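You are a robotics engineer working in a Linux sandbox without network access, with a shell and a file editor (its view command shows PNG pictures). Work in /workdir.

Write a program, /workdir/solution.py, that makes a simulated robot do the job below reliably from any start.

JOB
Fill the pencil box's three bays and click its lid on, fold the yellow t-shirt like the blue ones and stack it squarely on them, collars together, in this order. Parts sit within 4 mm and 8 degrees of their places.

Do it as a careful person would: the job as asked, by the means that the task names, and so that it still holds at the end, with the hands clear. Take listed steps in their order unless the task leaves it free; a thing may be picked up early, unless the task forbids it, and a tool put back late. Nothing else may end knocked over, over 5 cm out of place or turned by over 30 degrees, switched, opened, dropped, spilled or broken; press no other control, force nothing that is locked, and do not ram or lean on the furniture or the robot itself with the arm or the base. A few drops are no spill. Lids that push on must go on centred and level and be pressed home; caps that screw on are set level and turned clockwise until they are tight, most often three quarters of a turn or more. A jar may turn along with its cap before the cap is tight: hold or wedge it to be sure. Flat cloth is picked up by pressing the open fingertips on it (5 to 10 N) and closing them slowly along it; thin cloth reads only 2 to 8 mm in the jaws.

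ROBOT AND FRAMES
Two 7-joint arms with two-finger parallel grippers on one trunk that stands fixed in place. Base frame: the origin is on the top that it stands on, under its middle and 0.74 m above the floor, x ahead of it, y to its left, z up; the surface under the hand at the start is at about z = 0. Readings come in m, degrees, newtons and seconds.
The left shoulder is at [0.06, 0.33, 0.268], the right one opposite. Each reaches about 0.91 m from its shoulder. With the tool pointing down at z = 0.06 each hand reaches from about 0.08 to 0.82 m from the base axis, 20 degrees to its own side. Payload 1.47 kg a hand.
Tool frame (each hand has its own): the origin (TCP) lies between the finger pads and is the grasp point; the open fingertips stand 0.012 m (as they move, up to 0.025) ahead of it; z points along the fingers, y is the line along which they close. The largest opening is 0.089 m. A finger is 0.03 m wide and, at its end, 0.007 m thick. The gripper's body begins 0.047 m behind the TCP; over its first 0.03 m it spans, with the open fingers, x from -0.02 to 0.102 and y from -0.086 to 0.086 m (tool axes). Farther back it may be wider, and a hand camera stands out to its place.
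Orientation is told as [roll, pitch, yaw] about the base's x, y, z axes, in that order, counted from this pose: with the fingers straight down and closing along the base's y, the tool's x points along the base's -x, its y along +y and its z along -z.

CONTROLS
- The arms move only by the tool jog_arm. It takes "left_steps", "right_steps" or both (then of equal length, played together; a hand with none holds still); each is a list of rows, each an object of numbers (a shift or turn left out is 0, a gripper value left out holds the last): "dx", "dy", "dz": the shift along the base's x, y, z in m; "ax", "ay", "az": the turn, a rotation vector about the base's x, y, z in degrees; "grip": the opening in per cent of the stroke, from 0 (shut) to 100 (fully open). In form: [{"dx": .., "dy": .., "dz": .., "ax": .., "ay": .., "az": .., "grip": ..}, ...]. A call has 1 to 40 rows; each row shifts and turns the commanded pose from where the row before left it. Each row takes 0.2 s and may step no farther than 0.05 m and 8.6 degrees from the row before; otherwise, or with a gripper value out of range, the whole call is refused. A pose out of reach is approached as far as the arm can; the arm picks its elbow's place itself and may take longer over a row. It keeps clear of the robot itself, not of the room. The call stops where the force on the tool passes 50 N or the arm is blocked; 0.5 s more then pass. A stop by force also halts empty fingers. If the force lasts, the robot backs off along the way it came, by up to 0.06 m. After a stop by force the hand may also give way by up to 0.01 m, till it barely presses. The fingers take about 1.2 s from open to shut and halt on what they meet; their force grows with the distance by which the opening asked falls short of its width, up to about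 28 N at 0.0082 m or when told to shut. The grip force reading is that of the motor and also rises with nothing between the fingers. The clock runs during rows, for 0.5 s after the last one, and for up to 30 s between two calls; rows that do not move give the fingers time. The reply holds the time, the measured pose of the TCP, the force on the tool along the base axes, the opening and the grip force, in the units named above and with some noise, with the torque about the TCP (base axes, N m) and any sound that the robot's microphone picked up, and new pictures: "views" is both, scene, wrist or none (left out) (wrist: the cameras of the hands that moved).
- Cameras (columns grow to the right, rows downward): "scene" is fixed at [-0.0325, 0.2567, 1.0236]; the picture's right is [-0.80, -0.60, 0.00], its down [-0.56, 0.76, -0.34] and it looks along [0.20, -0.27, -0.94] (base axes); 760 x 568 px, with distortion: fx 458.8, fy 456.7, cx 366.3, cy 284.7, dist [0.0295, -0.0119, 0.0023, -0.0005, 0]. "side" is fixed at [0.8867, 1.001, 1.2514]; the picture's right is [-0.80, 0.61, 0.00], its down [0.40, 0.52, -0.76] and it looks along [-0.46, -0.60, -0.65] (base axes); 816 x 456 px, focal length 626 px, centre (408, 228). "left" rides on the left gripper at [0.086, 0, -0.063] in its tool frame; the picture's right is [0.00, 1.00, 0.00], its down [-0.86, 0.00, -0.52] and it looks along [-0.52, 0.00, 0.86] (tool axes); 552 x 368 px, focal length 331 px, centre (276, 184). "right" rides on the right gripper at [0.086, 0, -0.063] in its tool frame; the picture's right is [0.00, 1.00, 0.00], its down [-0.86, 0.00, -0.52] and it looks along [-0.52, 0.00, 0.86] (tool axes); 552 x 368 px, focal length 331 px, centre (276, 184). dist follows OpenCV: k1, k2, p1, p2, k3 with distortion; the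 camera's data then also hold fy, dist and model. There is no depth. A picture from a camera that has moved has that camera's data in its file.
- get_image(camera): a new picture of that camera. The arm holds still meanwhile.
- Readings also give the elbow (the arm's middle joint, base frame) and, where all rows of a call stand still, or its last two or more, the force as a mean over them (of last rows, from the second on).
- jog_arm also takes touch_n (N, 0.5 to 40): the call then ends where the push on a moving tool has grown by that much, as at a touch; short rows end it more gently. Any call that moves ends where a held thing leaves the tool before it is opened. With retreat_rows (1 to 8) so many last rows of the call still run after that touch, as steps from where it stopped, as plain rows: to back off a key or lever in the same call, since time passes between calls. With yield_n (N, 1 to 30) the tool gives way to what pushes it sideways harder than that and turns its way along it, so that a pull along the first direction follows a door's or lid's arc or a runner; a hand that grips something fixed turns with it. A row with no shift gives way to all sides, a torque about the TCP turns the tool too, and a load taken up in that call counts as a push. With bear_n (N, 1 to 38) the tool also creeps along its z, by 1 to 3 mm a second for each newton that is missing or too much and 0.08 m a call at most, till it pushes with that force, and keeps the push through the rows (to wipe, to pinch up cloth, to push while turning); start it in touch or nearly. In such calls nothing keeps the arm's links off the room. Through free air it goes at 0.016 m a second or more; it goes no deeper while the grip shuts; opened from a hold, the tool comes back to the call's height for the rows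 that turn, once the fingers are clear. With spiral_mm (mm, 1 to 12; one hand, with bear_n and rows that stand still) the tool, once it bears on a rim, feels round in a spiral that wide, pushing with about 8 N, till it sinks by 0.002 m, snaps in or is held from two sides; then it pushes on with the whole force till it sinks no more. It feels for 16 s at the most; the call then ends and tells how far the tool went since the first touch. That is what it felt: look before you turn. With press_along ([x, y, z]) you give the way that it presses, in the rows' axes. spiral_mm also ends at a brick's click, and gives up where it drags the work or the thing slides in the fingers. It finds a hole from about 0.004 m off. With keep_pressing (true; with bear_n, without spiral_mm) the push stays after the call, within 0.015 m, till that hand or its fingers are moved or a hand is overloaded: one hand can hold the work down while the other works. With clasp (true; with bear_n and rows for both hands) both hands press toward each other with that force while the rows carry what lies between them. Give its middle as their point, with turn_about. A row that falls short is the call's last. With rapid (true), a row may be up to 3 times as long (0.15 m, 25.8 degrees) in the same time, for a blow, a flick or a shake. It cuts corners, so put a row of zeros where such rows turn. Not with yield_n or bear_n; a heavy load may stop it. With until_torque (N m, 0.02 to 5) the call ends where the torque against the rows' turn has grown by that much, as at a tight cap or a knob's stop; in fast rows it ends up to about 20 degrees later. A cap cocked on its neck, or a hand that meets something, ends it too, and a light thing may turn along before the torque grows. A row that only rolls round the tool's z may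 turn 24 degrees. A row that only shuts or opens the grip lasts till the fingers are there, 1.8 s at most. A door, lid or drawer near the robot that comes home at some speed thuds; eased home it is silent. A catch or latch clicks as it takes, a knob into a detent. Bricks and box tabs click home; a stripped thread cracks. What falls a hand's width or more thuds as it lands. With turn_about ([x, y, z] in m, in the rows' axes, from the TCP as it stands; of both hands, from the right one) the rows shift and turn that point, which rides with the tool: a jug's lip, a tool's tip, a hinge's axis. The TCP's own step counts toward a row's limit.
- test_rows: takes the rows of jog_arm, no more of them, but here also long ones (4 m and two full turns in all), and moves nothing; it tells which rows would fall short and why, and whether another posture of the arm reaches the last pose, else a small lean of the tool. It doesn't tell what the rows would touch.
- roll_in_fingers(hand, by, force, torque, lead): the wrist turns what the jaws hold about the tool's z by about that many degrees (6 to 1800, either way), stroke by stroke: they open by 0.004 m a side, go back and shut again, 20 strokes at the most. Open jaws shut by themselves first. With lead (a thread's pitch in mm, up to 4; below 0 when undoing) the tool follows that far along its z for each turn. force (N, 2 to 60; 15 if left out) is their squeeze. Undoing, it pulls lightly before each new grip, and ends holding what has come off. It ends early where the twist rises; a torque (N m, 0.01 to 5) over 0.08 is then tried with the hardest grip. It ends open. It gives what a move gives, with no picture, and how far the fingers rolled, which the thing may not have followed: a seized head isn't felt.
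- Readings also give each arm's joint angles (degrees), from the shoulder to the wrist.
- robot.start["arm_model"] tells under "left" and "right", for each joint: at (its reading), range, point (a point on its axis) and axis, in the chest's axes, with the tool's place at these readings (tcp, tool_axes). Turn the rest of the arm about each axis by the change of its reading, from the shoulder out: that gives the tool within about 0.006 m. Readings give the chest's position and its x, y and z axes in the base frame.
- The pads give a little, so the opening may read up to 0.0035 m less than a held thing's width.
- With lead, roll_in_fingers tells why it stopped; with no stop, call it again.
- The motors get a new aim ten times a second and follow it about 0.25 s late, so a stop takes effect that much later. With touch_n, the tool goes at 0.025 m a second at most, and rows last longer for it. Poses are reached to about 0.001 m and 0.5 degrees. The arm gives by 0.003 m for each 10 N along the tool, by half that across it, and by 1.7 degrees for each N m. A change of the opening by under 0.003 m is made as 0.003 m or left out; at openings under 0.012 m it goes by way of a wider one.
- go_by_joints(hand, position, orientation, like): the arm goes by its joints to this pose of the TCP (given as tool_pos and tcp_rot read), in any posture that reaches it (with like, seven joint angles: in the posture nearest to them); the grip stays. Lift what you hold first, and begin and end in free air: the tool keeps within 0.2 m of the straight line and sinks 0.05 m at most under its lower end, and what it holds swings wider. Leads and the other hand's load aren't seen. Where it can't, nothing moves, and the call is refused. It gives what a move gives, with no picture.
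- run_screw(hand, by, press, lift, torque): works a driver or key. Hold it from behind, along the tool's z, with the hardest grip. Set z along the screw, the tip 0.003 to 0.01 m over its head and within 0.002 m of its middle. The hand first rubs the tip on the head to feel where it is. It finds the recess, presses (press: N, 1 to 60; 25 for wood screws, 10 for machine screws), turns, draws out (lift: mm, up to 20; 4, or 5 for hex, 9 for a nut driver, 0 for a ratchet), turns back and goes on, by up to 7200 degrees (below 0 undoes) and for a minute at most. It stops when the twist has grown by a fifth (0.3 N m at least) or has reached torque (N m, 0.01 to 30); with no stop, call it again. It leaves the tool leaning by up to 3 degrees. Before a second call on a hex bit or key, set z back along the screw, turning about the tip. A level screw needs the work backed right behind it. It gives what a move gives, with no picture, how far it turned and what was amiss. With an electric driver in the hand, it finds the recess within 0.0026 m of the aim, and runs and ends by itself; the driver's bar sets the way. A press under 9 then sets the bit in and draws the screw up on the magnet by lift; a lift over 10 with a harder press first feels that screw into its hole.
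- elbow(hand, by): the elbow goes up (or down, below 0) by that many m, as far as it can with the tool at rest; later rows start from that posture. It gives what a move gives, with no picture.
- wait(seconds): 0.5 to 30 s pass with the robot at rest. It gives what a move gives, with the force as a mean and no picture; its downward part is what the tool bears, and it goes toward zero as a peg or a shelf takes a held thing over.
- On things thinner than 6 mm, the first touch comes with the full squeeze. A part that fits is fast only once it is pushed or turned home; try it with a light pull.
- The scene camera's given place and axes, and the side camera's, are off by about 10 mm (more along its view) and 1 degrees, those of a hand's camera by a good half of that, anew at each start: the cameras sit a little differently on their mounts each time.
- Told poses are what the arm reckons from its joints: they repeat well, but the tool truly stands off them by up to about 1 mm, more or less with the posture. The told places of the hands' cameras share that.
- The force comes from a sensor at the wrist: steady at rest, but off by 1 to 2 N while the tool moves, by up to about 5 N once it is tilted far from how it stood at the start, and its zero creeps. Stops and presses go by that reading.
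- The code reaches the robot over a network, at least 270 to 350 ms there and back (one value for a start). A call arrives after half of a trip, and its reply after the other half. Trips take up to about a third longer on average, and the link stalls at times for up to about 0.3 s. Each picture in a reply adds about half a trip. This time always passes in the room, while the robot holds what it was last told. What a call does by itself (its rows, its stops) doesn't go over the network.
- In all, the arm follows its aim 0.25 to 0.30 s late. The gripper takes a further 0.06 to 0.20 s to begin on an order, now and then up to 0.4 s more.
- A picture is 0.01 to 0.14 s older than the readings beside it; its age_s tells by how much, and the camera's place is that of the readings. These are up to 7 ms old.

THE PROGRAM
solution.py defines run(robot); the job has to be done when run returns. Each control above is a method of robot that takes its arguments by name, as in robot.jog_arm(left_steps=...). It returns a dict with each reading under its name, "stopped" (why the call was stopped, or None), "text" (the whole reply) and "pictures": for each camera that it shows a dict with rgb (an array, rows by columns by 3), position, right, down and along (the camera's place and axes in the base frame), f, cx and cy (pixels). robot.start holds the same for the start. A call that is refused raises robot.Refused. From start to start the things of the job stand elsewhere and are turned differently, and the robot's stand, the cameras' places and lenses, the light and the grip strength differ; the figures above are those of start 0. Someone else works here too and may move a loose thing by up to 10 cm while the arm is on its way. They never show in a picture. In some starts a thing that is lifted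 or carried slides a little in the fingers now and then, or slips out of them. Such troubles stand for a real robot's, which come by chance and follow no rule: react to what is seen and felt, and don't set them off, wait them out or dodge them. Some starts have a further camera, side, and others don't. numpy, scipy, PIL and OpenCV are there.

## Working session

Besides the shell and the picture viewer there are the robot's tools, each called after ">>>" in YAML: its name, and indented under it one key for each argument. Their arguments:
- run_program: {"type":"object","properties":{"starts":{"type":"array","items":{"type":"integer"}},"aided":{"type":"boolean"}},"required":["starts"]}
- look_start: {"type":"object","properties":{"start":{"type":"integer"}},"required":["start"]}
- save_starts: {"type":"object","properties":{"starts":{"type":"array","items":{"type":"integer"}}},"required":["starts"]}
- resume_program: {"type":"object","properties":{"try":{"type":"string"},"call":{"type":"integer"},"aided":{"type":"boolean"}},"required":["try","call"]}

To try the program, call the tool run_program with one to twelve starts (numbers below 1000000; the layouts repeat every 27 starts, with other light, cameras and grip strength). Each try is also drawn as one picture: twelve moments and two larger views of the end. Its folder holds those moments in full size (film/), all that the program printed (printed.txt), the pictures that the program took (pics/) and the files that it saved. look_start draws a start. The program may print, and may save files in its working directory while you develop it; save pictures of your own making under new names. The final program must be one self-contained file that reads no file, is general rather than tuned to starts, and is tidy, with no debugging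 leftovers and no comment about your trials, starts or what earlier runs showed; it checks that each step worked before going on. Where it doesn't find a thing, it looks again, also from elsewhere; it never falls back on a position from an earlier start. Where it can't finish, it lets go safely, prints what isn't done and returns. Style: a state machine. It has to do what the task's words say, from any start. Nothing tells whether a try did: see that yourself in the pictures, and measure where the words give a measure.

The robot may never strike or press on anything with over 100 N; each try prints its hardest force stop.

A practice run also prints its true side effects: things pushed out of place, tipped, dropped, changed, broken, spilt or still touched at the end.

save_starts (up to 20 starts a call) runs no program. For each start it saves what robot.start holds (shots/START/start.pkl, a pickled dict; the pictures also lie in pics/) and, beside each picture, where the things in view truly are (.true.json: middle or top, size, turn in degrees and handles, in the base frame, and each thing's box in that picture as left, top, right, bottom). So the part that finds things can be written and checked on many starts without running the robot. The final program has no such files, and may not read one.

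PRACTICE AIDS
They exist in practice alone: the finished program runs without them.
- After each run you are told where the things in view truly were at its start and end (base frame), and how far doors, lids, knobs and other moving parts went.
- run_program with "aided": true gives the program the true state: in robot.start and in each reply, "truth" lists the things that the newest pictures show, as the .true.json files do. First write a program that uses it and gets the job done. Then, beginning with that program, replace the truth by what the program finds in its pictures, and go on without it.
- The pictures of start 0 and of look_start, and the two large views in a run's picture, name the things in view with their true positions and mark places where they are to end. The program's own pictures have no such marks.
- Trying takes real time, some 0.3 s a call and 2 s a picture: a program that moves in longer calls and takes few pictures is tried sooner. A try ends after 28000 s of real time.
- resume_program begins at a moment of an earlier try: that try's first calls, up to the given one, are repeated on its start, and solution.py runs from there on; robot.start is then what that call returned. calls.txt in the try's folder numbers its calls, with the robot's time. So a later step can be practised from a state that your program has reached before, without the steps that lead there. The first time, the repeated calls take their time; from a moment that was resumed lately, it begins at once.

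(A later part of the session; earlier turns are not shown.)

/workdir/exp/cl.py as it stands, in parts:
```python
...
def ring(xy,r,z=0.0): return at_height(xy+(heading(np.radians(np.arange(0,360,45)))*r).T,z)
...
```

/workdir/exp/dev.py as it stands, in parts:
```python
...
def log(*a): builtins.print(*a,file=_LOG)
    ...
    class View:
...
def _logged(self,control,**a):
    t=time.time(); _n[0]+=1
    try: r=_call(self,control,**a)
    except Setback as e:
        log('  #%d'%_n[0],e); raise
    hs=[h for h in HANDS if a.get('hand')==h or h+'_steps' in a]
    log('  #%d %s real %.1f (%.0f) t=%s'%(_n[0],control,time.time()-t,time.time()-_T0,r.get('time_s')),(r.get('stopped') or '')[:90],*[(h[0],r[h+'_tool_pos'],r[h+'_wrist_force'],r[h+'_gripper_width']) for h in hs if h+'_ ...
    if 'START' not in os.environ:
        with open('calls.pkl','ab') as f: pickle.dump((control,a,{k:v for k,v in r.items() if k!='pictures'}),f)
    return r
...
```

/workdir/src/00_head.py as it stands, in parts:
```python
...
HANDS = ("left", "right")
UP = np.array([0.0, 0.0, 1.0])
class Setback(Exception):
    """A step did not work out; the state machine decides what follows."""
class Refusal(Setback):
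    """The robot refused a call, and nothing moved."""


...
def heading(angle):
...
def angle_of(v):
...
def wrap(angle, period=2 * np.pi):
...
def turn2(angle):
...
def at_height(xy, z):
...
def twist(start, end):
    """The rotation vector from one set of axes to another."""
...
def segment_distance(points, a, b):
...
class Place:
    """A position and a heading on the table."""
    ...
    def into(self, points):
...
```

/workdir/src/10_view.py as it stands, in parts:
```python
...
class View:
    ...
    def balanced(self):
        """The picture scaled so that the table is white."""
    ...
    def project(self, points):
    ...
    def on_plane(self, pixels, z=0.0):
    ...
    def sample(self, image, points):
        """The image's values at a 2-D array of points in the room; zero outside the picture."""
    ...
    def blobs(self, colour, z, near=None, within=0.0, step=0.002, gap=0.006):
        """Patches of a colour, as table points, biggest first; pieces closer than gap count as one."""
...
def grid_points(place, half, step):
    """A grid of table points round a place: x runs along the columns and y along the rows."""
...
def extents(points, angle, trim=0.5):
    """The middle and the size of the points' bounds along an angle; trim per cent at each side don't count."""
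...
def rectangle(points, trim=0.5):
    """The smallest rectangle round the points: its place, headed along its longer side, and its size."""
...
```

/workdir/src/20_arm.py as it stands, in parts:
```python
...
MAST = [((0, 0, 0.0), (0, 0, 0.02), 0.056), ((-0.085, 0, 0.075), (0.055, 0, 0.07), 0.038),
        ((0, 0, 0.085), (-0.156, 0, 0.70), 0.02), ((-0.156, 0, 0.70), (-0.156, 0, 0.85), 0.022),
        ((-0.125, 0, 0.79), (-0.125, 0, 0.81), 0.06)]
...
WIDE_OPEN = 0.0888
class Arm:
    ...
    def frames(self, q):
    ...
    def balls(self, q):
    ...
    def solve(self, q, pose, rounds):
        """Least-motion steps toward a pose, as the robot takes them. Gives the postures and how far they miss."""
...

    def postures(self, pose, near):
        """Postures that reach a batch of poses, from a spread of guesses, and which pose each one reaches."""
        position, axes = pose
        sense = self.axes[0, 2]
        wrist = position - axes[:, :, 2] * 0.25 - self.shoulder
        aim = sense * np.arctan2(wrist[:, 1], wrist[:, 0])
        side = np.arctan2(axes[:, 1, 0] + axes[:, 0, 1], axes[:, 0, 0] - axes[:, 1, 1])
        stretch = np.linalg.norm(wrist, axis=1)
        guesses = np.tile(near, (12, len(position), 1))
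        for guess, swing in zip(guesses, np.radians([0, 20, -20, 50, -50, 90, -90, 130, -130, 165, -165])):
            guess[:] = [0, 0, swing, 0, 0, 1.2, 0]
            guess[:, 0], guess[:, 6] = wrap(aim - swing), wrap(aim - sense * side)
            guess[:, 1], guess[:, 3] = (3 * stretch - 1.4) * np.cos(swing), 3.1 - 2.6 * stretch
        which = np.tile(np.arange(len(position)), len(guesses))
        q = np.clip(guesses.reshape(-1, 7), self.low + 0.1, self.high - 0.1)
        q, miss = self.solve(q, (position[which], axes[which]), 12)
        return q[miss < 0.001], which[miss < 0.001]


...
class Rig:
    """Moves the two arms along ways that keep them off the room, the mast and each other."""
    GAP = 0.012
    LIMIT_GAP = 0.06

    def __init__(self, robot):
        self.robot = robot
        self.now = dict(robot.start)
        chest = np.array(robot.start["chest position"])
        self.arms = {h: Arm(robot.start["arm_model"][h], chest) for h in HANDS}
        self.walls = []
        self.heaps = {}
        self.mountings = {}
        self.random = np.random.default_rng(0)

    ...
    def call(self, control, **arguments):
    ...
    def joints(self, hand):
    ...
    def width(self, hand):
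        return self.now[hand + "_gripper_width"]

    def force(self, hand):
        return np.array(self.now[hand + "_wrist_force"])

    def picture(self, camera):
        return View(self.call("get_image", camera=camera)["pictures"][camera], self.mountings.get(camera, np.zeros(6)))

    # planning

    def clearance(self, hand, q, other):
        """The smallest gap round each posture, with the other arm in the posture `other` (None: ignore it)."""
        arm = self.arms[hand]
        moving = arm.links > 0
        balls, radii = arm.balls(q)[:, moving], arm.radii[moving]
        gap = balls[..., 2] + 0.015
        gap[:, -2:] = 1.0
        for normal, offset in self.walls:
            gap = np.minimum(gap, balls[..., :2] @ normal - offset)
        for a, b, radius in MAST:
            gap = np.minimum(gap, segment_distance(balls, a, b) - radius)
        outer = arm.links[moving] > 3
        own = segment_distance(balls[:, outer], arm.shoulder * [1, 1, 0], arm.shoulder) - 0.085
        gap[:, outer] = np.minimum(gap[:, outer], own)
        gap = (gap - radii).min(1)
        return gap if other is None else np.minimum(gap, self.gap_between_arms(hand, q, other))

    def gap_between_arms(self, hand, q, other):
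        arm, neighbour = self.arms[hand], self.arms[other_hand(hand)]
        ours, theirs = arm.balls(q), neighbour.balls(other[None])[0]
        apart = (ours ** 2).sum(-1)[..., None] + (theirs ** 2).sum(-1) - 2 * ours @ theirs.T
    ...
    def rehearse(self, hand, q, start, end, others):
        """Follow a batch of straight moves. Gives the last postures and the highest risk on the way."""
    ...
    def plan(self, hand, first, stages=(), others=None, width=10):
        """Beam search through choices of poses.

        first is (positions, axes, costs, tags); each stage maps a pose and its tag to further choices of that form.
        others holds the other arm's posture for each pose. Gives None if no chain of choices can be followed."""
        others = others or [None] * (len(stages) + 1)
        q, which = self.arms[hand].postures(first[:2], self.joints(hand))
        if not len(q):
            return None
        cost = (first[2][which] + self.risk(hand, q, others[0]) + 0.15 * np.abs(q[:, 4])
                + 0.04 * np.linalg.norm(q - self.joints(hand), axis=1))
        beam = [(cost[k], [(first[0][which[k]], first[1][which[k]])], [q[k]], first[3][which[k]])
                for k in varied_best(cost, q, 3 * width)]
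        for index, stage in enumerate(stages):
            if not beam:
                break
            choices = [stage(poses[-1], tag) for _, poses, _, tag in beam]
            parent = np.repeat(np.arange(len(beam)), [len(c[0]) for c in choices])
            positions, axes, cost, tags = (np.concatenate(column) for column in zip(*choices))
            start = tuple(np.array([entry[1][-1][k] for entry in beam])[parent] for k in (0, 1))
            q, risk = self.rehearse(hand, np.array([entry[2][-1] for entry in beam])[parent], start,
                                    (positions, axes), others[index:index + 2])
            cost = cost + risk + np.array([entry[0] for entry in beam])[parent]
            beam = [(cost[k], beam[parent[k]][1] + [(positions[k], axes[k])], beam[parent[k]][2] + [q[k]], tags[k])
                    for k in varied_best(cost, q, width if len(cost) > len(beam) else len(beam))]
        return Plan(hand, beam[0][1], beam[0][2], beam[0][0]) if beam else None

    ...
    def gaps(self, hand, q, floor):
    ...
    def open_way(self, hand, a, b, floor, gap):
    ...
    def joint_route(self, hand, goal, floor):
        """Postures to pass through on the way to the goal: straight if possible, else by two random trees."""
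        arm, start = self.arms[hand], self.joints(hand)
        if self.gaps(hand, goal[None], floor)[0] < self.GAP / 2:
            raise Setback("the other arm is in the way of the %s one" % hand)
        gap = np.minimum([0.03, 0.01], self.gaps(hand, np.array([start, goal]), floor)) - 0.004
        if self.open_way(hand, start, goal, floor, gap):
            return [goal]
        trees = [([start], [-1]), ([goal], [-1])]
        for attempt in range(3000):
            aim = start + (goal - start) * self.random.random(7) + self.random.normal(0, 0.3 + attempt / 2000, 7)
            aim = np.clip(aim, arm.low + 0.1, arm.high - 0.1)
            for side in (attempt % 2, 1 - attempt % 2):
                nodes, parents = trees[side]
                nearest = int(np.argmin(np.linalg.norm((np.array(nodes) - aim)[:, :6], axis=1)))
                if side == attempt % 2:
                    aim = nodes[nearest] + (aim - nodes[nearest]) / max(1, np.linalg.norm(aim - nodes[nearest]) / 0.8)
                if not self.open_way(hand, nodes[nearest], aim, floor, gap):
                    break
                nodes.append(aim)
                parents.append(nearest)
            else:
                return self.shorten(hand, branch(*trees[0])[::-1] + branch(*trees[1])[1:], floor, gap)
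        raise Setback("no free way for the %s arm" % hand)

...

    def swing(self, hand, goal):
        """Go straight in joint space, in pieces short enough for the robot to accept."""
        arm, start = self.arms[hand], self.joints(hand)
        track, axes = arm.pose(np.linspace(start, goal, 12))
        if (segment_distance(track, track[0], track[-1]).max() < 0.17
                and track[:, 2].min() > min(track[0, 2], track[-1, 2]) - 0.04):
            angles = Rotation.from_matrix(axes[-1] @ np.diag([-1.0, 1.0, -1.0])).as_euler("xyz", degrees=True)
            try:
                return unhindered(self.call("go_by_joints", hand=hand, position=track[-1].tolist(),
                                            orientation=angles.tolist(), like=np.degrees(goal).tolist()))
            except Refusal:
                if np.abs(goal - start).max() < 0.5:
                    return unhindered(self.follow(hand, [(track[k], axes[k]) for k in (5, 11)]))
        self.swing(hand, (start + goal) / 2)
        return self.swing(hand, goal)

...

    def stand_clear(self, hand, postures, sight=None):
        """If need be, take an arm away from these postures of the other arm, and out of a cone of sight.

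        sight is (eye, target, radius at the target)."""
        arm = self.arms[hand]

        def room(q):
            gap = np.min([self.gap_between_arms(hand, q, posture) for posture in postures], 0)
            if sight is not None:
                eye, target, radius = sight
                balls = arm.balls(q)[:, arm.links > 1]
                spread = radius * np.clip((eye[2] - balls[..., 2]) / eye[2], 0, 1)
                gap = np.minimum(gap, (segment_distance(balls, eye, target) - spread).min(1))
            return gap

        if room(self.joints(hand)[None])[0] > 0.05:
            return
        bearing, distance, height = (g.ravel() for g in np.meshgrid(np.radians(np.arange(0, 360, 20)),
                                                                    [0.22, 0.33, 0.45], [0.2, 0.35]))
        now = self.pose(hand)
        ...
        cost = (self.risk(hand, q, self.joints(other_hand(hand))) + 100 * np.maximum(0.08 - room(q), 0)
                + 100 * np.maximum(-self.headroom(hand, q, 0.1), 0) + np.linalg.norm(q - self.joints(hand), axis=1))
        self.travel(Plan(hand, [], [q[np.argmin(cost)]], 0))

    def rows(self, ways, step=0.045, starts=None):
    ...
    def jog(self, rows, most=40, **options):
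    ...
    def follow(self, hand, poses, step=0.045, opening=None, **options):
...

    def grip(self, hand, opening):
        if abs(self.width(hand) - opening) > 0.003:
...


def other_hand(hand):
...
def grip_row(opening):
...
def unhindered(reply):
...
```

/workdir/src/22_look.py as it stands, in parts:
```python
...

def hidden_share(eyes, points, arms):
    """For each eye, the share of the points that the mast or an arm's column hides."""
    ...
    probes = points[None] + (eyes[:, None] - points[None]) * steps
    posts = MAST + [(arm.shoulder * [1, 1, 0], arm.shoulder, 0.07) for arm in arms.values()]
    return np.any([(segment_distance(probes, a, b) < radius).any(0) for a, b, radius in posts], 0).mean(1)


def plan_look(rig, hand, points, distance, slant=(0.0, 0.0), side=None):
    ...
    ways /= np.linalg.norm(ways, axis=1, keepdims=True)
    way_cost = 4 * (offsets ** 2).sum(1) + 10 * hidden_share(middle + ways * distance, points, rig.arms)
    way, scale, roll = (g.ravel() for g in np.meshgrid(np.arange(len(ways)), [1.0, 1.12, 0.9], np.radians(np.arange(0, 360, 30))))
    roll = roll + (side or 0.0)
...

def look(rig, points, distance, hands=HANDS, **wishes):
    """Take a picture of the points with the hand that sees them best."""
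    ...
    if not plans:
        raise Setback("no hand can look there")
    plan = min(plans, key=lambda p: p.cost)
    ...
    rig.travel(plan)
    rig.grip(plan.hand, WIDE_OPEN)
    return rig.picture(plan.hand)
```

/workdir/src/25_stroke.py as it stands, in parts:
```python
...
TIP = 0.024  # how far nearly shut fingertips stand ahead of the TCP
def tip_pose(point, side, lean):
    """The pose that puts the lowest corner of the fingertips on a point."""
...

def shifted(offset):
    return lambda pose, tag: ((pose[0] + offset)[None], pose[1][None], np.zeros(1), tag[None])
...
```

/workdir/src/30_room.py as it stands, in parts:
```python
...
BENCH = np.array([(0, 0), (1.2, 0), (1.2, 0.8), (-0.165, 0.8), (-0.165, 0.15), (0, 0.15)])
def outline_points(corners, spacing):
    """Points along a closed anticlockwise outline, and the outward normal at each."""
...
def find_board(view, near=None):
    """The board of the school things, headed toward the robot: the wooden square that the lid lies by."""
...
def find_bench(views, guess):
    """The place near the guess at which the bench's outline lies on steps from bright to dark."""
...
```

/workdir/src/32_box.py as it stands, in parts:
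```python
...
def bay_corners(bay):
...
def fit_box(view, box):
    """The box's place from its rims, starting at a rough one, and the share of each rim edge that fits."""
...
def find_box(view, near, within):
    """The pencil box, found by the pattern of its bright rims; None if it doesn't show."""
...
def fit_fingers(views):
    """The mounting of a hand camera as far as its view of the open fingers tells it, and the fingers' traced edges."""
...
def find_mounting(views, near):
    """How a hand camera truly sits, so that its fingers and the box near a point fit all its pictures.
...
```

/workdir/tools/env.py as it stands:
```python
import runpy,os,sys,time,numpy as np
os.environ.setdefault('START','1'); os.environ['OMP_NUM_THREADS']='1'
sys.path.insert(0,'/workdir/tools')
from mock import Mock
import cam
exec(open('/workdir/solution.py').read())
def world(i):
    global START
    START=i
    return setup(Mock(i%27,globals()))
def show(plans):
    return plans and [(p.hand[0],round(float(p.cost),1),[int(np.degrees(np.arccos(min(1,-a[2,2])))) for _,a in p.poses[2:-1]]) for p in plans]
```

```bash
cd /workdir && python3 - <<'E'
s=open('src/20_arm.py').read()
s=s.replace('''    def postures(self, pose, near):''','''    def slouch(self, q):
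        """How far the elbow hangs under the height at which the robot likes to keep it."""
        turns, shifts = self.frames(q)
        return np.maximum(self.shoulder[2] + 0.22 - (turns[:, 2] @ self.points[3] + shifts[:, 2])[:, 2], 0)

    def postures(self, pose, near):''')
s=s.replace('''        self.walls = []
        self.heaps = {}
''','''        self.walls = []  # (inward normal, offset)
        self.heaps = {}  # capsules round things on the table that the arms pass over on their way
        self.cargo = 0.0  # how far a held thing stands out along the tool's x
''')
s=s.replace('''    LIMIT_GAP = 0.06
''','''    LIMIT_GAP = 0.06
    CEILING = 0.92
''')
s=s.replace('''        gap = balls[..., 2] + 0.015
        gap[:, -2:] = 1.0
''','''        gap = np.minimum(balls[..., 2] + 0.015, self.CEILING - balls[..., 2])
        gap[:, -2:] = 1.0
''')
s=s.replace('''        gap = (gap - radii).min(1)
        return gap if''','''        gap = (gap - radii).min(1)
        if self.cargo:
            tcp, axes = arm.pose(q)
            ends = tcp + axes[..., 2] * 0.02 + np.multiply.outer([self.cargo, -self.cargo], axes[..., 0])
            gap = np.min([gap] + [segment_distance(ends, a, b).min(0) - r + self.GAP for a, b, r in self.posts()], 0)
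        return gap if''')
s=s.replace('''    # planning

''','''    # planning

    def posts(self):
        """The mast and the arms' columns, as capsules."""
        return MAST + [(arm.shoulder * [1, 1, 0], arm.shoulder, 0.07) for arm in self.arms.values()]

''')
s=s.replace('''                + 0.04 * np.linalg.norm(q - self.joints(hand), axis=1))''','''                + 0.04 * np.linalg.norm(q - self.joints(hand), axis=1) + 15 * self.arms[hand].slouch(q))''')
s=s.replace('''                if not self.open_way(hand, nodes[nearest], aim, floor, gap):
                    break''','''                if arm.slouch(aim[None])[0] > attempt / 10000 or not self.open_way(hand, nodes[nearest], aim, floor, gap):
                    break''')
i=s.index('    def swing('); j=s.index('    def stand_clear(')
s=s[:i]+'''    def glide(self, hand, goal, floor):
        """Follow the tool's track of a straight joint move in rows, if that is clear and ends near the goal posture."""
        arm, start = self.arms[hand], self.joints(hand)
        line = np.linspace(start, goal, int(np.abs(goal - start).max() / 0.1) + 2)
        poses, postures = list(zip(*arm.pose(line[1:]))), [start]
        for pose in poses:
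            q, miss = arm.solve(postures[-1][None], pose, 4)
            if miss[0] > 0.002 or abs(q[0, 5]) < 0.15:
                return False
            postures.append(q[0])
        needed = np.minimum([0.03, 0.01], self.gaps(hand, line, floor)) - 0.005
        if np.abs(postures[-1] - goal).max() > 0.2 or (self.gaps(hand, np.array(postures), floor) < needed).any():
            return False
        unhindered(self.follow(hand, poses))
        return True

    def swing(self, hand, goal):
        """Go straight in joint space to the goal, or as far toward it as the robot accepts. Gives the posture aimed at."""
        arm, start = self.arms[hand], self.joints(hand)
        track, axes = arm.pose(np.linspace(start, goal, 12))
        if (segment_distance(track, track[0], track[-1]).max() < 0.17
                and track[:, 2].min() > min(track[0, 2], track[-1, 2]) - 0.04):
            angles = Rotation.from_matrix(axes[-1] @ np.diag([-1.0, 1.0, -1.0])).as_euler("xyz", degrees=True)
            try:
                unhindered(self.call("go_by_joints", hand=hand, position=track[-1].tolist(),
                                     orientation=angles.tolist(), like=np.degrees(goal).tolist()))
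                return goal
            except Refusal:
                if np.abs(goal - start).max() < 0.5:
                    unhindered(self.follow(hand, [(track[k], axes[k]) for k in (5, 11)]))
                    return goal
        return self.swing(hand, (start + goal) / 2)

    def can_follow(self, plan):
        """Whether the arm stands at the beginning of a plan in a posture that leads through it."""
        q = self.joints(plan.hand)[None]
        off = np.abs(q - plan.postures[0]).max()
        if off < 0.22:
            return True
        if np.linalg.norm(self.arms[plan.hand].pose(plan.postures[0][None])[0] - self.pose(plan.hand)[0]) > 0.015:
            return False
        for start, end in zip(plan.poses, plan.poses[1:]):
            q, risk = self.rehearse(plan.hand, q, *[(p[None], a[None]) for p, a in (start, end)], [None, None])
            if not np.isfinite(risk[0]):
                return False
        return True

    def travel(self, plan, floor=0.06):
        """Bring the hand through free air to the beginning of a plan."""
        hand, route = plan.hand, []
        for _ in range(14):
            route = route or self.joint_route(hand, plan.postures[0], floor)
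            aim = route[0]
            if not (self.arms[hand].slouch(aim[None])[0] > 0 and self.glide(hand, aim, floor)):
                aim = self.swing(hand, aim)
            if aim is route[0]:
                route.pop(0)
            if not route and self.can_follow(plan):
                return
            if np.abs(self.joints(hand) - aim).max() > 0.22:
                route = []
        raise Setback("the %s arm did not come into its posture" % hand)

'''+s[j:]
s=s.replace('''+ np.linalg.norm(q - self.joints(hand), axis=1))
        self.travel(''','''+ np.linalg.norm(q - self.joints(hand), axis=1)
                + 30 * arm.slouch(q))
        self.travel(''')
s=s.replace('''    def grip(self, hand, opening):''','''    def shift(self, hand, offset, step=0.045, **options):
        position, axes = self.pose(hand)
        return self.follow(hand, [(position + offset, axes)], step, **options)

    def settle_on(self, hand, pose):
        """Go to a pose and take out what is left of the error."""
        for _ in range(3):
            unhindered(self.follow(hand, [pose]))
            position, axes = self.pose(hand)
            miss = np.linalg.norm(position - pose[0]) + 0.06 * np.linalg.norm(twist(axes, pose[1]))
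            if miss < 0.0004:
                break
        if miss > 0.003:
            raise Setback("the %s hand does not reach its place" % hand)

    def grip(self, hand, opening):''')
open('src/20_arm.py','w').write(s)

s=open('src/22_look.py').read()
s=s.replace("def hidden_share(eyes, points, arms):","def hidden_share(eyes, points, posts):").replace("    posts = MAST + [(arm.shoulder * [1, 1, 0], arm.shoulder, 0.07) for arm in arms.values()]\n","").replace("points, rig.arms)","points, rig.posts())")
s=s.replace('''def hidden_share''','''def ring(middle, radius, z=0.0):
    return at_height(middle + heading(np.radians(np.arange(0, 360, 45))).T * radius, z)


def hidden_share''',1)
s=s.replace('''    rig.grip(plan.hand, WIDE_OPEN)
    return''','''    rig.jog({plan.hand: [grip_row(WIDE_OPEN)]})
    return''')
open('src/22_look.py','w').write(s)
E
cat > src/05_things.py <<'E'


# ---------------------------------------------------------------- the things of the job

class Item:
    """A rigid thing: its size, the stretch along it that has its colour, its plain ends, and how it is held.

    ends are places along it, each with +1 where it is brighter than what it lies on and -1 where it is darker."""

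    def __init__(self, name, colour, size, band, ends, grip_height):
        self.name, self.colour, self.band, self.ends, self.grip_height = name, colour, band, ends, grip_height
        self.length, self.width, self.height = size

    def footprint(self, place):
        return place.out(np.array([(-1, -1), (1, -1), (1, 1), (-1, 1)]) * [self.length / 2, self.width / 2])


ITEMS = [Item("eraser", "green", (0.042, 0.019, 0.016), (-0.012, 0.012), [(-0.0165, 1), (0.0165, 1)], 0.009),
         Item("glue stick", "glue", (0.075, 0.019, 0.019), (-0.0375, 0.0155), [(0.027, 1)], 0.0062),
         Item("highlighter", "pink", (0.122, 0.019, 0.016), (-0.061, 0.0255), [(0.044, -1)], 0.0098)]
LID = Item("lid", "teal", (0.141, 0.058, 0.026), (-0.0705, 0.0705), [], 0.011)
BOARD_SIZE, BOARD_HEIGHT = 0.17, 0.006

# The pencil box in its own frame: the height of its rims, and each bay as (least x, least y, greatest x, greatest y).
RIM_HEIGHT, FLOOR_HEIGHT = 0.014, 0.003
BOX_HALF = np.array([0.0675, 0.0262])
BAYS = {"highlighter": (-0.0628, 0.0016, 0.0628, 0.0224), "eraser": (0.0184, -0.0224, 0.0628, -0.0016),
        "glue stick": (-0.0628, -0.0224, 0.0143, -0.0016)}
E
cat > src/34_items.py <<'E'


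# ---------------------------------------------------------------- finding the school things

def end_contrast(view, item, band, z):
    """How well the item's plain ends stand out from the ground beside them, if its coloured band lies at this place."""
    blue, score = np.ascontiguousarray(view.balanced[..., 2]), 0.0
    for x, sign in item.ends:
        patches = [grid_points(Place(band.out((x - np.mean(item.band), y)), band.angle), 0.002, 0.001)
                   for y in (0, 0.016, -0.016)]
        end, *sides = (view.sample(blue, at_height(patch, z)).mean() for patch in patches)
        score += sign * (end - np.mean(sides))
    return score


def locate(view, item, near, within, ground):
    """The place of an item near a point, or None. ground gives the height of what it lies on at a point."""
    step = 0.0004 if within < 0.15 else 0.0015
    band = np.array([(x, y * item.width / 2, z) for x in item.band for y in (-1, 1) for z in (0, item.height)])
    z = ground(near) + item.height * 0.75
    for points in view.blobs(item.colour, z, near, within, step):
        if not 0.4 < len(points) * step ** 2 / np.ptp(item.band) / item.width < 3.2:
            continue
        angle = rectangle(points)[0].angle
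        fits = []
        for turn in np.radians([0, 90, 180, 270]):
            seen, size = extents(points, angle + turn)
            place = Place(seen.xy, seen.angle)
            for _ in range(3):
                corners = at_height(place.out(band[:, :2]), band[:, 2] + ground(place.xy))
                expected, expected_size = extents(view.on_plane(view.project(corners), z), place.angle, 0)
                place = Place(place.xy + seen.xy - expected.xy, place.angle)
            misfit = np.abs(size - expected_size).max()
            fits.append((end_contrast(view, item, seen, z) - 25 * misfit, misfit, place))
        _, misfit, place = max(fits, key=lambda fit: fit[0])
        locate.info = misfit
        if misfit < 0.004 + 0.012 * view.position[2] + 0.03 * item.length:
            return place
    return None


def bay_of(item, box):
    if item is LID:
        return box
    return Place(box.out(bay_corners(BAYS[item.name]).mean(0)), box.angle)


def same_place(first, second, distance, degrees):
    return (np.linalg.norm(first.xy - second.xy) < distance
            and abs(wrap(first.angle - second.angle, np.pi)) < np.radians(degrees))
E
cat > src/40_desk.py <<'E'


# ---------------------------------------------------------------- filling and closing the pencil box

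def holding_pose(item, xy, side, lean, bottom):
    """The tool's pose when it holds an item by the middle, with the item's underside at the height bottom."""
    drawn_back = np.interp(item.width, [0.035, 0.05, 0.065], [-0.001, 0.001, 0.004])
    return tip_pose(at_height(xy, bottom + item.grip_height - drawn_back), side, (heading(side) * lean).T)


class Desk:
    """Knows where the school things lie, and moves them."""
    HOVER = 0.075

    def __init__(self, rig, bench, board):
        self.rig, self.bench, self.board = rig, bench, board
        self.box = None
        self.places = {}
        self.hands = []

    def ground(self, xy):
        if self.box and (np.abs(self.box.into(xy)) < BOX_HALF).all():
            return FLOOR_HEIGHT
        return BOARD_HEIGHT if np.abs(self.board.into(xy)).max() < BOARD_SIZE / 2 else 0.0

    # looking

    def note(self, view, within=0.45):
        """Remember all that a wide picture shows, and give the names."""
        found = {item.name: locate(view, item, self.board.xy, within, self.ground) for item in ITEMS + [LID]}
        found = {name: place for name, place in found.items() if place}
        self.places.update(found)
        box = find_box(view, self.board.xy, 0.34) if "dist" not in view.picture else None
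        self.box = box or self.box
        return list(found) + ["box"] * bool(box)

    def search(self, name):
        """Look over the bench from one place after another till the thing shows."""
        for offset in ((0, -0.05), (0, -0.18), (0, 0.16), (-0.16, 0), (0.18, -0.05), (0.3, 0.2)):
            try:
                if name in self.note(look(self.rig, ring(self.board.out(offset), 0.2), 0.45)):
                    return
            except Refusal:
                continue
        if name not in self.note(self.rig.picture("scene"), 0.8):
            raise Setback("the %s is nowhere to be seen" % name)

    def calibrate(self, hand):
        """Find how the hand's camera sits. Only hands for which that works out handle the school things."""
        views, radial = [], angle_of(self.box.xy - self.rig.arms[hand].shoulder[:2])
        for distance, slant, side in ((0.34, 0, -1.6), (0.25, 0.3, -0.5), (0.25, -0.3, 0.6), (0.2, 0, 1.6)):
            try:
                views.append(look(self.rig, LID_OUTLINE(self.box), distance, [hand],
                                  slant=heading(radial + np.pi / 2) * slant, side=radial + np.pi + side))
            except Refusal:
                continue
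        self.rig.mountings[hand], agreeing = find_mounting(views or [self.rig.picture(hand)], self.box.xy)
        if agreeing >= 3:
            self.hands.append(hand)

    def close_look(self, hand, item):
        for attempt in range(2):
            old = self.places[item.name]
            view = look(self.rig, at_height(item.footprint(old), item.height), 0.17 + 0.3 * item.length, [hand])
            place = locate(view, item, old.xy, 0.13, self.ground)
            if not place:
                self.search(item.name)
                continue
            self.places[item.name] = place
            if np.linalg.norm(place.xy - old.xy) < 0.025:
                return place
        raise Setback("no clear view of the %s" % item.name)

    def look_at_box(self, hand):
        for attempt in range(3):
            old = self.box
            view = look(self.rig, LID_OUTLINE(old), 0.2, [hand])
            box = find_box(view, old.xy, 0.04)
            if not box:
                self.search("box")
                continue
            self.box = box
            if np.linalg.norm(box.xy - old.xy) < 0.025:
                return view
        raise Setback("no clear view of the pencil box")

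    # planning

    def plan_move(self, hand, item, target):
        """A way to take an item from where it lies to a place. The tags hold the camera's side and the tool's lean."""
        source = self.places[item.name]
        flips, leans = (g.ravel() for g in np.meshgrid([0, np.pi], np.radians([0, 9, -9, 18, -18, 27, -27])))
        sides = source.angle + flips
        first = (*holding_pose(item, source.xy, sides, leans, self.HOVER), 12 * np.abs(leans), np.column_stack([sides, leans]))

        def beside_target(pose, tag):
            turned, across = (g.ravel() for g in np.meshgrid(target.angle + np.array([0, np.pi]), [0.085, -0.085]))
            spots = target.out(np.column_stack([0 * across, across]))
            return (*holding_pose(item, spots, turned, tag[1], self.HOVER), 0.1 * np.abs(wrap(turned - tag[0])),
                    np.column_stack([turned, np.full(4, tag[1])]))

        def over_target(bottom):
            return lambda pose, tag: (*holding_pose(item, target.xy, tag[:1], tag[1], bottom), np.zeros(1), tag[None])

        self.rig.cargo = item.length / 2
        plan = self.rig.plan(hand, first, [shifted(-UP * self.HOVER), shifted(UP * self.HOVER), beside_target,
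                                           over_target(0.04), over_target(0.005), shifted(UP * self.HOVER)])
        self.rig.cargo = 0.0
        return plan

    def best_hand(self, item, target):
        plans = [plan for hand in self.hands if (plan := self.plan_move(hand, item, target))]
        return min(plans, key=lambda plan: plan.cost).hand if plans else None

    def free_places(self, item):
        """Bare, level places for an item, nearest to the box first."""
        spots = grid_points(Place(self.box.xy, self.bench.angle), 0.4, 0.025).reshape(-1, 2)
        along, back = self.bench.into(spots).T
        room = [along, back, BENCH[2, 1] - back, np.linalg.norm(np.maximum(np.abs(self.board.into(spots)) - BOARD_SIZE / 2, 0), axis=1)]
        others = [(LID, self.box)] + [(other, self.places[other.name]) for other in ITEMS + [LID]
                                      if other is not item and other.name in self.places]
        room += [segment_distance(spots, *place.out([(-other.length / 2, 0), (other.length / 2, 0)])) - other.width / 2
                 for other, place in others]
        room += [segment_distance(at_height(spots, 0.05), a, b) - radius - 0.06
                 for a, b, radius in self.rig.posts() + list(self.rig.heaps.values())]
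        spots = spots[np.min(room, 0) > item.length / 2 + 0.02]
        spots = spots[np.argsort(np.linalg.norm(spots - self.box.xy, axis=1))]
        return [Place(spot, self.box.angle) for spot in spots[:60:5]]

    # handling

    def feel_down(self, hand, depth, force=3.0, step=0.0015):
        """Lower the hand till it touches. Gives how far it sank before the touch."""
        height, load = self.rig.pose(hand)[0][2], self.rig.force(hand)[2]
        self.rig.shift(hand, -UP * depth, step, touch_n=force)
        return height - self.rig.pose(hand)[0][2]

    def feel_top(self, hand, highest):
        """The height of what lies under the shut fingertips; they come back up afterwards."""
        rig, start = self.rig, self.rig.pose(hand)
        rig.grip(hand, 0.0)
        rig.shift(hand, UP * (highest + 0.003 - tip_height(rig.pose(hand))))
        self.feel_down(hand, highest - 0.008)
        top = tip_height(rig.pose(hand))
        rig.follow(hand, [start])
        return top

    def lies_level(self, item):
        place = self.places[item.name]
        grounds = [self.ground(point) for point in outline_points(item.footprint(place), 0.005)[0]]
        return FLOOR_HEIGHT not in grounds and max(grounds) == self.ground(place.xy)

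    def check_held(self, hand, item):
        if not -0.005 < self.rig.width(hand) - item.width < 0.0035:
            raise Setback("the %s is not properly in the fingers" % item.name)

    def pick(self, plan, item, level):
        rig, hand, place = self.rig, plan.hand, self.places[item.name]
        rig.stand_clear(other_hand(hand), plan.postures)
        rig.travel(plan)
        rig.settle_on(hand, plan.poses[0])
        again = locate(rig.picture(hand), item, place.xy, 0.13, self.ground)
        audit(rig, "hover", item, again, place)
        if not again or np.linalg.norm(again.xy - place.xy) > (0.004 if level else 0.012):
            raise Setback("the %s is no longer where it was" % item.name)
        bottom = self.ground(place.xy) if level else max(self.feel_top(hand, item.height + 0.03) - item.height - 0.002, 0)
        rig.grip(hand, item.width + (0.008 if level else 0.012))
        rig.settle_on(hand, (plan.poses[1][0] + UP * (bottom + 0.026), plan.poses[1][1]))
        if self.feel_down(hand, 0.026, 4.0, 0.003) < (0.0235 if level else 0.021):
            raise Setback("something is in the way of the fingers at the %s" % item.name)
        rig.jog({hand: [grip_row(item.width - 0.001), grip_row(0.0), {}]})
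        self.check_held(hand, item)
        rig.follow(hand, [plan.poses[2]], 0.02)
        unhindered(rig.follow(hand, [plan.poses[3]], 0.035))
        self.check_held(hand, item)

    def lay_aside(self, item, level):
        """Put an item on a bare place, from which it can be taken squarely."""
        for target in self.free_places(item):
            hand = self.best_hand(item, target)
            if hand:
                break
        else:
            raise Setback("no hand can take the %s" % item.name)
        self.close_look(hand, item)
        plan = self.plan_move(hand, item, target)
        if not plan:
            raise Setback("no way to move the %s" % item.name)
        self.pick(plan, item, level)
        self.rig.follow(hand, [plan.poses[4]])
        self.feel_down(hand, 0.046, 3.0, 0.002)
        self.places[item.name] = target
        self.let_go(plan, item)

    def let_go(self, plan, item):
        self.rig.jog({plan.hand: [{"dz": 0.0007}, grip_row(item.width + 0.006), {}]})
        self.rig.follow(plan.hand, [plan.poses[-1]], 0.02)

    def lower_into_box(self, plan, item):
        """Lower the held item past the box's rims, feeling round a little where it catches on them."""
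        rig, hand, planned = self.rig, plan.hand, bay_of(item, self.box)
        rig.settle_on(hand, plan.poses[3])
        box, shares = fit_box(rig.picture(hand), self.box)
        audit(rig, "aim", None, box, self.box, shares)
        if np.sort(shares)[-4] < 0.6 or not same_place(box, self.box, 0.004, 2):
            return False
        position, axes = plan.poses[5]
        position = position + UP * (RIM_HEIGHT + 0.003 - 0.005)
        rig.follow(hand, [plan.poses[4]])
        if item is LID:
            rig.settle_on(hand, (position + UP * 0.012, axes))
            if self.feel_down(hand, 0.012) < 0.0105:
                return False
        for offset in ((0, 0), (1.6, 0), (-1.6, 0), (0, 1.2), (0, -1.2), (3.4, 0), (-3.4, 0)):
            rig.settle_on(hand, (position + at_height(planned.out(np.array(offset) / 1000) - planned.xy, 0.0), axes))
            if offset == (0, 0):
                audit(rig, "over", item, hand, self.box)
            self.check_held(hand, item)
            if self.feel_down(hand, 0.0135, 3.0, 0.001) > 0.0052:
                return True
            rig.shift(hand, UP * (position[2] - rig.pose(hand)[0][2]))
        return False

    def put_on_box(self, item):
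        """Take an item to its place in or on the box and let go of it there. Gives the hand."""
        hand = self.best_hand(item, bay_of(item, self.box))
        if hand:
            self.look_at_box(hand)
            self.close_look(hand, item)
        if not hand or not self.lies_level(item):
            self.lay_aside(item, self.lies_level(item))
            return None
        plan = self.plan_move(hand, item, bay_of(item, self.box))
        if not plan:
            raise Setback("no way to move the %s" % item.name)
        self.pick(plan, item, True)
        if not self.lower_into_box(plan, item):
            self.rig.follow(hand, [plan.poses[k] for k in (6, 3, 2)])
            raise Setback("the %s did not go into its place" % item.name)
        self.places[item.name] = bay_of(item, self.box)
        self.let_go(plan, item)
        return hand

    def press(self, hand, top, force):
        """Press with shut fingertips on what lies under them. Gives the height it ends at and whether it clicked."""
        rig, start = self.rig, self.rig.pose(hand)
        rig.grip(hand, 0.0)
        rig.shift(hand, UP * (top + 0.014 - tip_height(rig.pose(hand))))
        self.feel_down(hand, 0.02, 3.0, 0.002)
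        heard = rig.now["text"] + rig.jog({hand: [{}] * 10}, bear_n=force, press_along=[0, 0, -1])["text"]
        rig.shift(hand, UP * (top + 0.008 - tip_height(rig.pose(hand))))
        self.feel_down(hand, 0.014, 2.0, 0.001)
        height = tip_height(rig.pose(hand))
        rig.follow(hand, [start])
        return height, "click" in heard

    def misplaced(self):
        """The items that a look from above doesn't show in their bays."""
        view = self.look_at_box(self.hands[0])
        places = {item: locate(view, item, self.box.xy, 0.1, self.ground) for item in ITEMS}
        self.places.update({item.name: place for item, place in places.items() if place})
        for item, place in places.items():
            audit(self.rig, "in", item, place, bay_of(item, self.box))
        return [item for item, place in places.items() if not (place and same_place(place, bay_of(item, self.box), 0.0035, 7))]
E
python3 - <<'E'
s=open('/workdir/src/40_desk.py').read()
s=s.replace("LID_OUTLINE(self.box)","box_outline(self.box)").replace("LID_OUTLINE(old)","box_outline(old)").replace("height, load = self.rig.pose(hand)[0][2], self.rig.force(hand)[2]","height = self.rig.pose(hand)[0][2]")
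open('/workdir/src/40_desk.py','w').write(s)
s=open('/workdir/src/34_items.py').read()
s=s.replace("def bay_of(","def box_outline(box):\n    return at_height(LID.footprint(box), RIM_HEIGHT)\n\n\ndef bay_of(")
open('/workdir/src/34_items.py','w').write(s)
s=open('/workdir/src/25_stroke.py').read()
s=s.replace("def shifted(",'''def tip_height(pose):
    position, axes = pose
    return position[2] + axes[2, 2] * (TIP + 0.001) - 0.014 * abs(axes[2, 0])


def shifted(''')
open('/workdir/src/25_stroke.py','w').write(s)
s=open('/workdir/src/22_look.py').read()
s=s.replace('raise Setback("no hand can look there")','raise Refusal("no hand can look there")')
open('/workdir/src/22_look.py','w').write(s)
s=open('/workdir/src/00_head.py').read()
s=s.replace('"""The robot refused a call, and nothing moved."""','"""A move cannot be made, and nothing moved."""')
open('/workdir/src/00_head.py','w').write(s)
s=open('/workdir/exp/dev.py').read()
s+='''
NAMES={'eraser':'school eraser','glue stick':'small glue stick','highlighter':'flat highlighter','lid':'pencil box lid'}
def tplace(rig,name):
    for t in rig.now.get('truth',[]):
        if t['name']==name: return Place(t['centre'],np.radians(t['yaw'])),t
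    return None,None
def diff(a,b):
    return a and b and (b.into(a.xy)*1e3).round(1).tolist()+[round(float(np.degrees(wrap(a.angle-b.angle,np.pi))),1)]
def audit(rig,what,item,a,b,*more):
    if what=='over':
        if 'truth' not in rig.now: return
        rig.picture(a); T,t=tplace(rig,NAMES[item.name]); B=tplace(rig,'pencil box')[0] or getattr(audit,'box',None)
        log('AUDIT over',item.name,diff(T,B and bay_of(item,B)),t and (t['tilt'],t['foot_top_z'])); return
    T,t=tplace(rig,NAMES[item.name] if item else 'pencil box')
    if not item and T: audit.box=T
    log('AUDIT',what,item and item.name,'new',diff(a,T),'old',diff(b,T),'new-old',diff(a,b),t and t['foot_top_z'],*[np.round(m,1).tolist() for m in more])
def guarded(f):
    def run(robot):
        try: f(robot)
        except Exception:
            import traceback; log(traceback.format_exc())
    return run
'''
s=s.replace("*[(k,r[k]) for k in r if 'sound' in k or 'heard' in k or 'short' in k])","*[(k,r[k]) for k in r if 'sound' in k or 'heard' in k or 'short' in k],'CLICK'*('click' in r['text']),'THUD'*('thud' in r['text']))")
open('/workdir/exp/dev.py','w').write(s)
E
cat > exp/p1.py <<'E'
@guarded
def run(robot):
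    rig=Rig(robot); scene=View(robot.start['pictures']['scene'])
    board=find_board(scene); bench=find_bench([scene],Place(board.out((-0.2,-0.27)),board.angle))
    u,v=heading(bench.angle),heading(bench.angle+np.pi/2)
    rig.walls=[(u,u@bench.out((-0.165,0))),(-v,-v@bench.out((0,0.8))),(-u,-u@bench.out((1.33,0)))]
    c=scene.blobs('shirt',0.03,step=0.004)[0].mean(0); rig.heaps['shirt']=(at_height(c,0),at_height(c,0.03),0.09)
    for h in HANDS: rig.mountings[h]=fit_fingers([View(robot.start['pictures'][h])])[0]
    desk=Desk(rig,bench,board); log(desk.note(scene))
    view=look(rig,ring(board.out((0,-.05)),0.2),0.45)
    desk.board=find_board(view,board.xy) or board; log(board,desk.board,desk.note(view))
    if not desk.box: desk.search('box')
    for h in HANDS: desk.calibrate(h); log('MOUNT',h,(rig.mountings[h]*1e3).round(1),desk.hands)
    for item in ITEMS+[LID]:
        if item is LID: log('MISPLACED',[i.name for i in desk.misplaced()])
        for attempt in range(3):
            try:
                if item.name not in desk.places: desk.search(item.name)
                hand=desk.put_on_box(item)
                if hand:
                    log('TOP',item.name,hand,desk.press(hand,0.029,30) if item is LID else desk.feel_top(hand,item.height+0.016)); break
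                log('ASIDE',item.name)
            except Setback as e:
                log('SETBACK',e)
                for h in HANDS:
                    if 0.005<rig.width(h) and rig.now[h+'_grasp_force']>8:
                        desk.feel_down(h,tip_height(rig.pose(h)),3,0.004); rig.grip(h,rig.width(h)+0.008)
                    if tip_height(rig.pose(h))<0.08: rig.shift(h,UP*(0.085-tip_height(rig.pose(h))))
    look(rig,box_outline(desk.box),0.2,slant=heading(desk.box.angle-np.pi/2)*0.8)
E
./b.sh exp/p1.py; cat > /tmp/a.py <<'E'
exec(open('tools/env.py').read())
from shots import *
B=pickle.load(open('bench.pkl','rb'))
for s in range(27):
    rig,T,th=world(s); t0=time.time()
    scene=View(start(s)['pictures']['scene']); board=find_board(scene); bench=Place(B[s][0]+T.xy-board.xy,B[s][1])
    u,v=heading(bench.angle),heading(bench.angle+np.pi/2)
    rig.walls=[(u,u@bench.out((-0.165,0))),(-v,-v@bench.out((0,0.8))),(-u,-u@bench.out((1.33,0)))]
    d=Desk(rig,bench,board); d.note(scene); rig.now['truth']=list(th.values())
    out=[]
    d.box=tplace(rig,'pencil box')[0]; d.board=T
    for i in ITEMS+[LID]:
        P=tplace(rig,NAMES[i.name])[0]; f=d.places.get(i.name)
        d.places[i.name]=P
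        ps=[d.plan_move(h,i,bay_of(i,d.box)) for h in HANDS]
        out.append('%s%s %s'%(f and int(np.linalg.norm(f.xy-P.xy-board.xy+T.xy)*1e3),'' if d.lies_level(i) else '~',[p and '%.1f/%d'%(p.cost,np.degrees(np.arccos(min(1,-p.poses[0][1][2,2])))+.5) for p in ps]))
    print(s,*out,sep=' | ')
E
python3 /tmp/a.py
```

```text
0 | 4 ['0.7/0', '0.2/0'] | 6 ['0.1/0', '0.1/0'] | 1 ['1.0/0', '5.8/27'] | 3 ['0.1/0', '0.7/0']
1 | 3 ['0.2/0', '0.2/0'] | 2 ['0.1/0', '0.1/0'] | 34 ['0.1/0', '0.1/0'] | 4 ['0.2/0', '0.4/0']
2 | 1 ['0.3/0', '0.1/0'] | 2 ['0.1/0', '0.1/0'] | 0 ['0.1/0', '0.1/0'] | 0 ['0.1/0', '0.4/0']
3 | 4 ['0.7/0', None] | 475 ['0.1/0', '0.1/0'] | 2 ['0.1/0', '0.1/0'] | 1 ['0.1/0', '0.4/0']
4 | 2~ ['0.2/0', '0.3/0'] | 3 ['0.1/0', '0.1/0'] | 1 ['0.1/0', '0.1/0'] | 2 ['0.1/0', '0.4/0']
5 | 10 ['0.1/0', '0.1/0'] | 7 ['0.1/0', '0.1/0'] | 3 ['0.1/0', '0.1/0'] | 3 ['0.1/0', '1.1/0']
6 | 6 ['0.2/0', '0.2/0'] | 6 ['0.1/0', '0.1/0'] | 2 ['1.7/0', '1.7/0'] | 2 ['0.1/0', '0.6/0']
7 | 2 ['0.2/0', '6.0/27'] | 2 ['0.1/0', '0.1/0'] | 1 ['0.1/0', '0.1/0'] | 1 ['0.2/0', '0.3/0']
8 | 4 ['0.2/0', '0.1/0'] | 3 ['0.1/0', '0.1/0'] | 34 ['0.1/0', '0.1/0'] | 4 ['0.1/0', '0.8/0']
9 | 1 ['0.2/0', '0.2/0'] | 2 ['0.1/0', '0.1/0'] | 35 ['0.1/0', '0.1/0'] | 2 ['0.1/0', '0.7/0']
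10 | 1 ['0.2/0', '0.1/0'] | 3 ['0.1/0', '0.1/0'] | 1 ['0.2/0', '0.1/0'] | 1 ['0.1/0', '0.4/0']
11 | 7 ['0.2/0', '0.1/0'] | 5 ['0.1/0', '0.1/0'] | 4 ['0.1/0', '0.1/0'] | 4 ['0.1/0', '0.8/0']
12 | 4 [None, None] | 0 ['0.2/0', None] | 1 ['0.5/0', None] | 0 ['0.5/0', None]
13 | 0 ['6.3/27', '6.0/27'] | 1 [None, None] | 35 [None, None] | 0 [None, '6.2/27']
14 | 2 ['0.2/0', '0.2/0'] | 1 ['0.1/0', '0.1/0'] | 1 ['0.1/0', '0.1/0'] | 0 ['0.1/0', '0.7/0']
15 | 4 ['0.3/0', '0.1/0'] | 6 ['0.1/0', '0.1/0'] | 2 ['0.1/0', '0.1/0'] | 4 ['0.1/0', '0.4/0']
16 | 2 ['0.2/0', '0.2/0'] | 6 ['0.1/0', '0.1/0'] | 2 ['0.1/0', '0.1/0'] | 3 ['0.1/0', '0.7/0']
17 | 0 ['10.7/27', None] | 2 [None, None] | 0 [None, '5.4/18'] | 0 [None, '4.7/18']
18 | 1 ['0.2/0', '0.2/0'] | 1 ['0.1/0', '0.1/0'] | 3 ['0.4/0', '0.3/0'] | 1 ['0.1/0', '0.4/0']
19 | 0 ['0.4/0', '0.2/0'] | 2 ['0.1/0', '0.1/0'] | 2 ['0.2/0', '0.1/0'] | 1 ['0.1/0', '0.4/0']
20 | 7 ['0.1/0', '0.1/0'] | 7 ['0.1/0', '0.1/0'] | 1 ['0.1/0', '0.1/0'] | 3 ['0.1/0', '0.4/0']
21 | 6 ['0.6/0', None] | 2 ['0.1/0', '0.1/0'] | 33 ['0.1/0', '0.1/0'] | 3 ['0.2/0', '0.4/0']
22 | 6 ['0.2/0', '7.5/27'] | 3 ['0.1/0', '0.1/0'] | 36 ['0.1/0', '0.1/0'] | 4 ['0.1/0', '0.4/0']
23 | 1 [None, None] | 2 ['0.1/0', '0.1/0'] | 0 ['0.1/0', '0.1/0'] | 1 ['0.1/0', '0.4/0']
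24 | 4 ['0.2/0', '0.3/0'] | 5 ['0.1/0', '0.1/0'] | 2 ['0.1/0', '0.1/0'] | 2 ['0.1/0', '0.4/0']
25 | 2 [None, '0.1/0'] | 1 ['0.2/0', '0.1/0'] | 0 ['0.1/0', '0.1/0'] | 1 ['0.1/0', '0.4/0']
26 | 3 ['0.4/0', None] | 2 ['0.1/0', None] | 0 ['0.6/0', None] | 2 ['0.1/0', None]
```

```bash
cd /workdir && cat >> tools/env.py <<'E'
np.set_printoptions(suppress=True,linewidth=200)
def world2(s):
    rig,T,th=world(s); A=np.radians(135 if T.angle>0 else -135); u=(T.xy@-heading(A))+0.2
    bench=Place(-turn2(A)@[0.39+round((u-0.39)/0.05)*0.05,0.365 if A>0 else 0.265],A)
    u,v=heading(bench.angle),heading(bench.angle+np.pi/2)
    rig.walls=[(u,u@bench.out((-0.165,0))),(-v,-v@bench.out((0,0.81))),(-u,-u@bench.out((1.33,0)))]
    rig.now['truth']=list(th.values())
    return rig,bench,T,th
E
cat > /tmp/a.py <<'E'
exec(open('tools/env.py').read())
for s in (12,13,17,23):
  rig,bench,T,th=world2(s)
  d=Desk(rig,bench,T); d.box=tplace(rig,'pencil box')[0]
  for i in ITEMS+[LID]: d.places[i.name]=tplace(rig,NAMES[i.name])[0]
  sh=rig.arms['left'].shoulder[:2]
  print(s,'eraser',d.places['eraser'],'shoulder in box frame',d.box.into(sh).round(3),'in eraser frame',d.places['eraser'].into(sh).round(3),[np.linalg.norm(bay_of(i,d.box).xy-sh).round(3) for i in ITEMS])
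  for g in (0.0,-0.012,-0.03):
    Rig.GAP=g; out=[]
    for i in ITEMS+[LID]:
        ps=[d.plan_move(h,i,bay_of(i,d.box)) for h in HANDS]
        out.append('%s'%([p and '%.1f/%d'%(p.cost,np.degrees(np.arccos(min(1,-p.poses[0][1][2,2])))+.5) for p in ps]))
    print('  ',g,*out,sep=' | ')
print(np.degrees([rig.arms['left'].low,rig.arms['left'].high]))
print(start(0)['arm_model']['left'])
B=pickle.load(open('body.pkl','rb')); print(type(B),len(B),B[0] if isinstance(B,list) else list(B)[:3])
E
python3 /tmp/a.py; cat exp/e1.py
```

```text
12 eraser (0.1170, 0.4590, -4.0 deg) shoulder in box frame [ 0.23  -0.083] in eraser frame [-0.048 -0.133] [np.float64(0.202), np.float64(0.263), np.float64(0.248)]
   | 0.0 | [None, None] | ['0.2/0', None] | ['0.5/0', None] | ['0.5/0', None]
   | -0.012 | [None, None] | ['0.2/0', None] | ['0.5/0', None] | ['0.5/0', None]
   | -0.03 | [None, None] | ['0.2/0', None] | ['0.5/0', None] | ['0.5/0', None]
13 eraser (0.3460, 0.1700, -163.0 deg) shoulder in box frame [ 0.173 -0.073] in eraser frame [ 0.227 -0.237] [np.float64(0.145), np.float64(0.206), np.float64(0.192)]
   | 0.0 | [None, '6.0/27'] | [None, None] | [None, None] | [None, '6.2/27']
   | -0.012 | [None, '6.0/27'] | ['13.2/0', None] | [None, None] | [None, '6.2/27']
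   | -0.03 | [None, '6.0/27'] | ['13.2/0', None] | [None, None] | [None, '6.2/27']
17 eraser (0.2560, 0.2180, 39.0 deg) shoulder in box frame [ 0.15  -0.077] in eraser frame [-0.082  0.21 ] [np.float64(0.127), np.float64(0.186), np.float64(0.174)]
   | 0.0 | ['10.7/27', None] | [None, None] | [None, '5.4/18'] | [None, '4.7/18']
   | -0.012 | ['10.7/27', None] | [None, None] | [None, '5.4/18'] | [None, '4.7/18']
   | -0.03 | ['14.2/27', None] | [None, None] | [None, '5.5/18'] | [None, '6.8/18']
23 eraser (0.1020, 0.0200, 62.0 deg) shoulder in box frame [0.346 0.014] in eraser frame [0.254 0.183] [np.float64(0.307), np.float64(0.372), np.float64(0.346)]
   | 0.0 | [None, None] | ['0.1/0', '0.1/0'] | ['0.1/0', '0.1/0'] | ['0.2/0', '0.4/0']
   | -0.012 | [None, None] | ['0.1/0', '0.1/0'] | ['0.1/0', '0.1/0'] | ['1.4/0', '1.5/0']
   | -0.03 | ['28.8/0', '28.7/0'] | ['0.1/0', '0.1/0'] | ['0.1/0', '0.1/0'] | ['6.8/0', '6.3/9']
[[-175. -116. -175.   -3. -175.  -95. -175.]
 [ 175.  118.  175.  181.  175.  178.  175.]]
def run(robot):
    rig,T,th=setup(robot)
    s=th['yellow t-shirt']; c=np.array(s['centre'][:2])
    h='left'
    if c[0]>0.1:
        rig.travel('right',[(np.array([0.25,-0.45,0.35]),tool_axes(2.0))])
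        a,b=T.out((0.3,0.3)),T.out((-0.15,0.33))
    else:
        a,b=T.out((0.5,0.25)),T.out((0.9,0.25))
    for side in np.radians(np.arange(0,360,45)):
        R=tool_axes(side)
        way=[(at_height(c,0.2),R),(at_height(c,0.09),R),(at_height(c,0.45),R),(at_height(a,0.45),R),(at_height(a,0.3),R),(at_height(b,0.05),R)]
        t=time.time();q,g=rig.options(h,way);print(side,g.round(3),time.time()-t)
        if len(q): break
    rig.travel(h,way); print(np.degrees(q[0]).round(1),rig.now['left_joint angles'])
    rig.follow(h,way[1:2]); rig.grip(h,0)
    rig.follow(h,way[2:4],views='both'); rig.picture('side'); shirt(rig)
    rig.call('wait',seconds=2)
    rig.follow(h,way[4:],views='both'); rig.picture('side'); shirt(rig)
    rig.grip(h,0.05)
    rig.follow(h,[(at_height(b,0.25),R)],views='both'); rig.picture('side'); shirt(rig)Traceback (most recent call last):
  File "/tmp/a.py", line 15, in <module>
    print(start(0)['arm_model']['left'])
          ^^^^^
NameError: name 'start' is not defined. Did you mean: 'shirt'?
```

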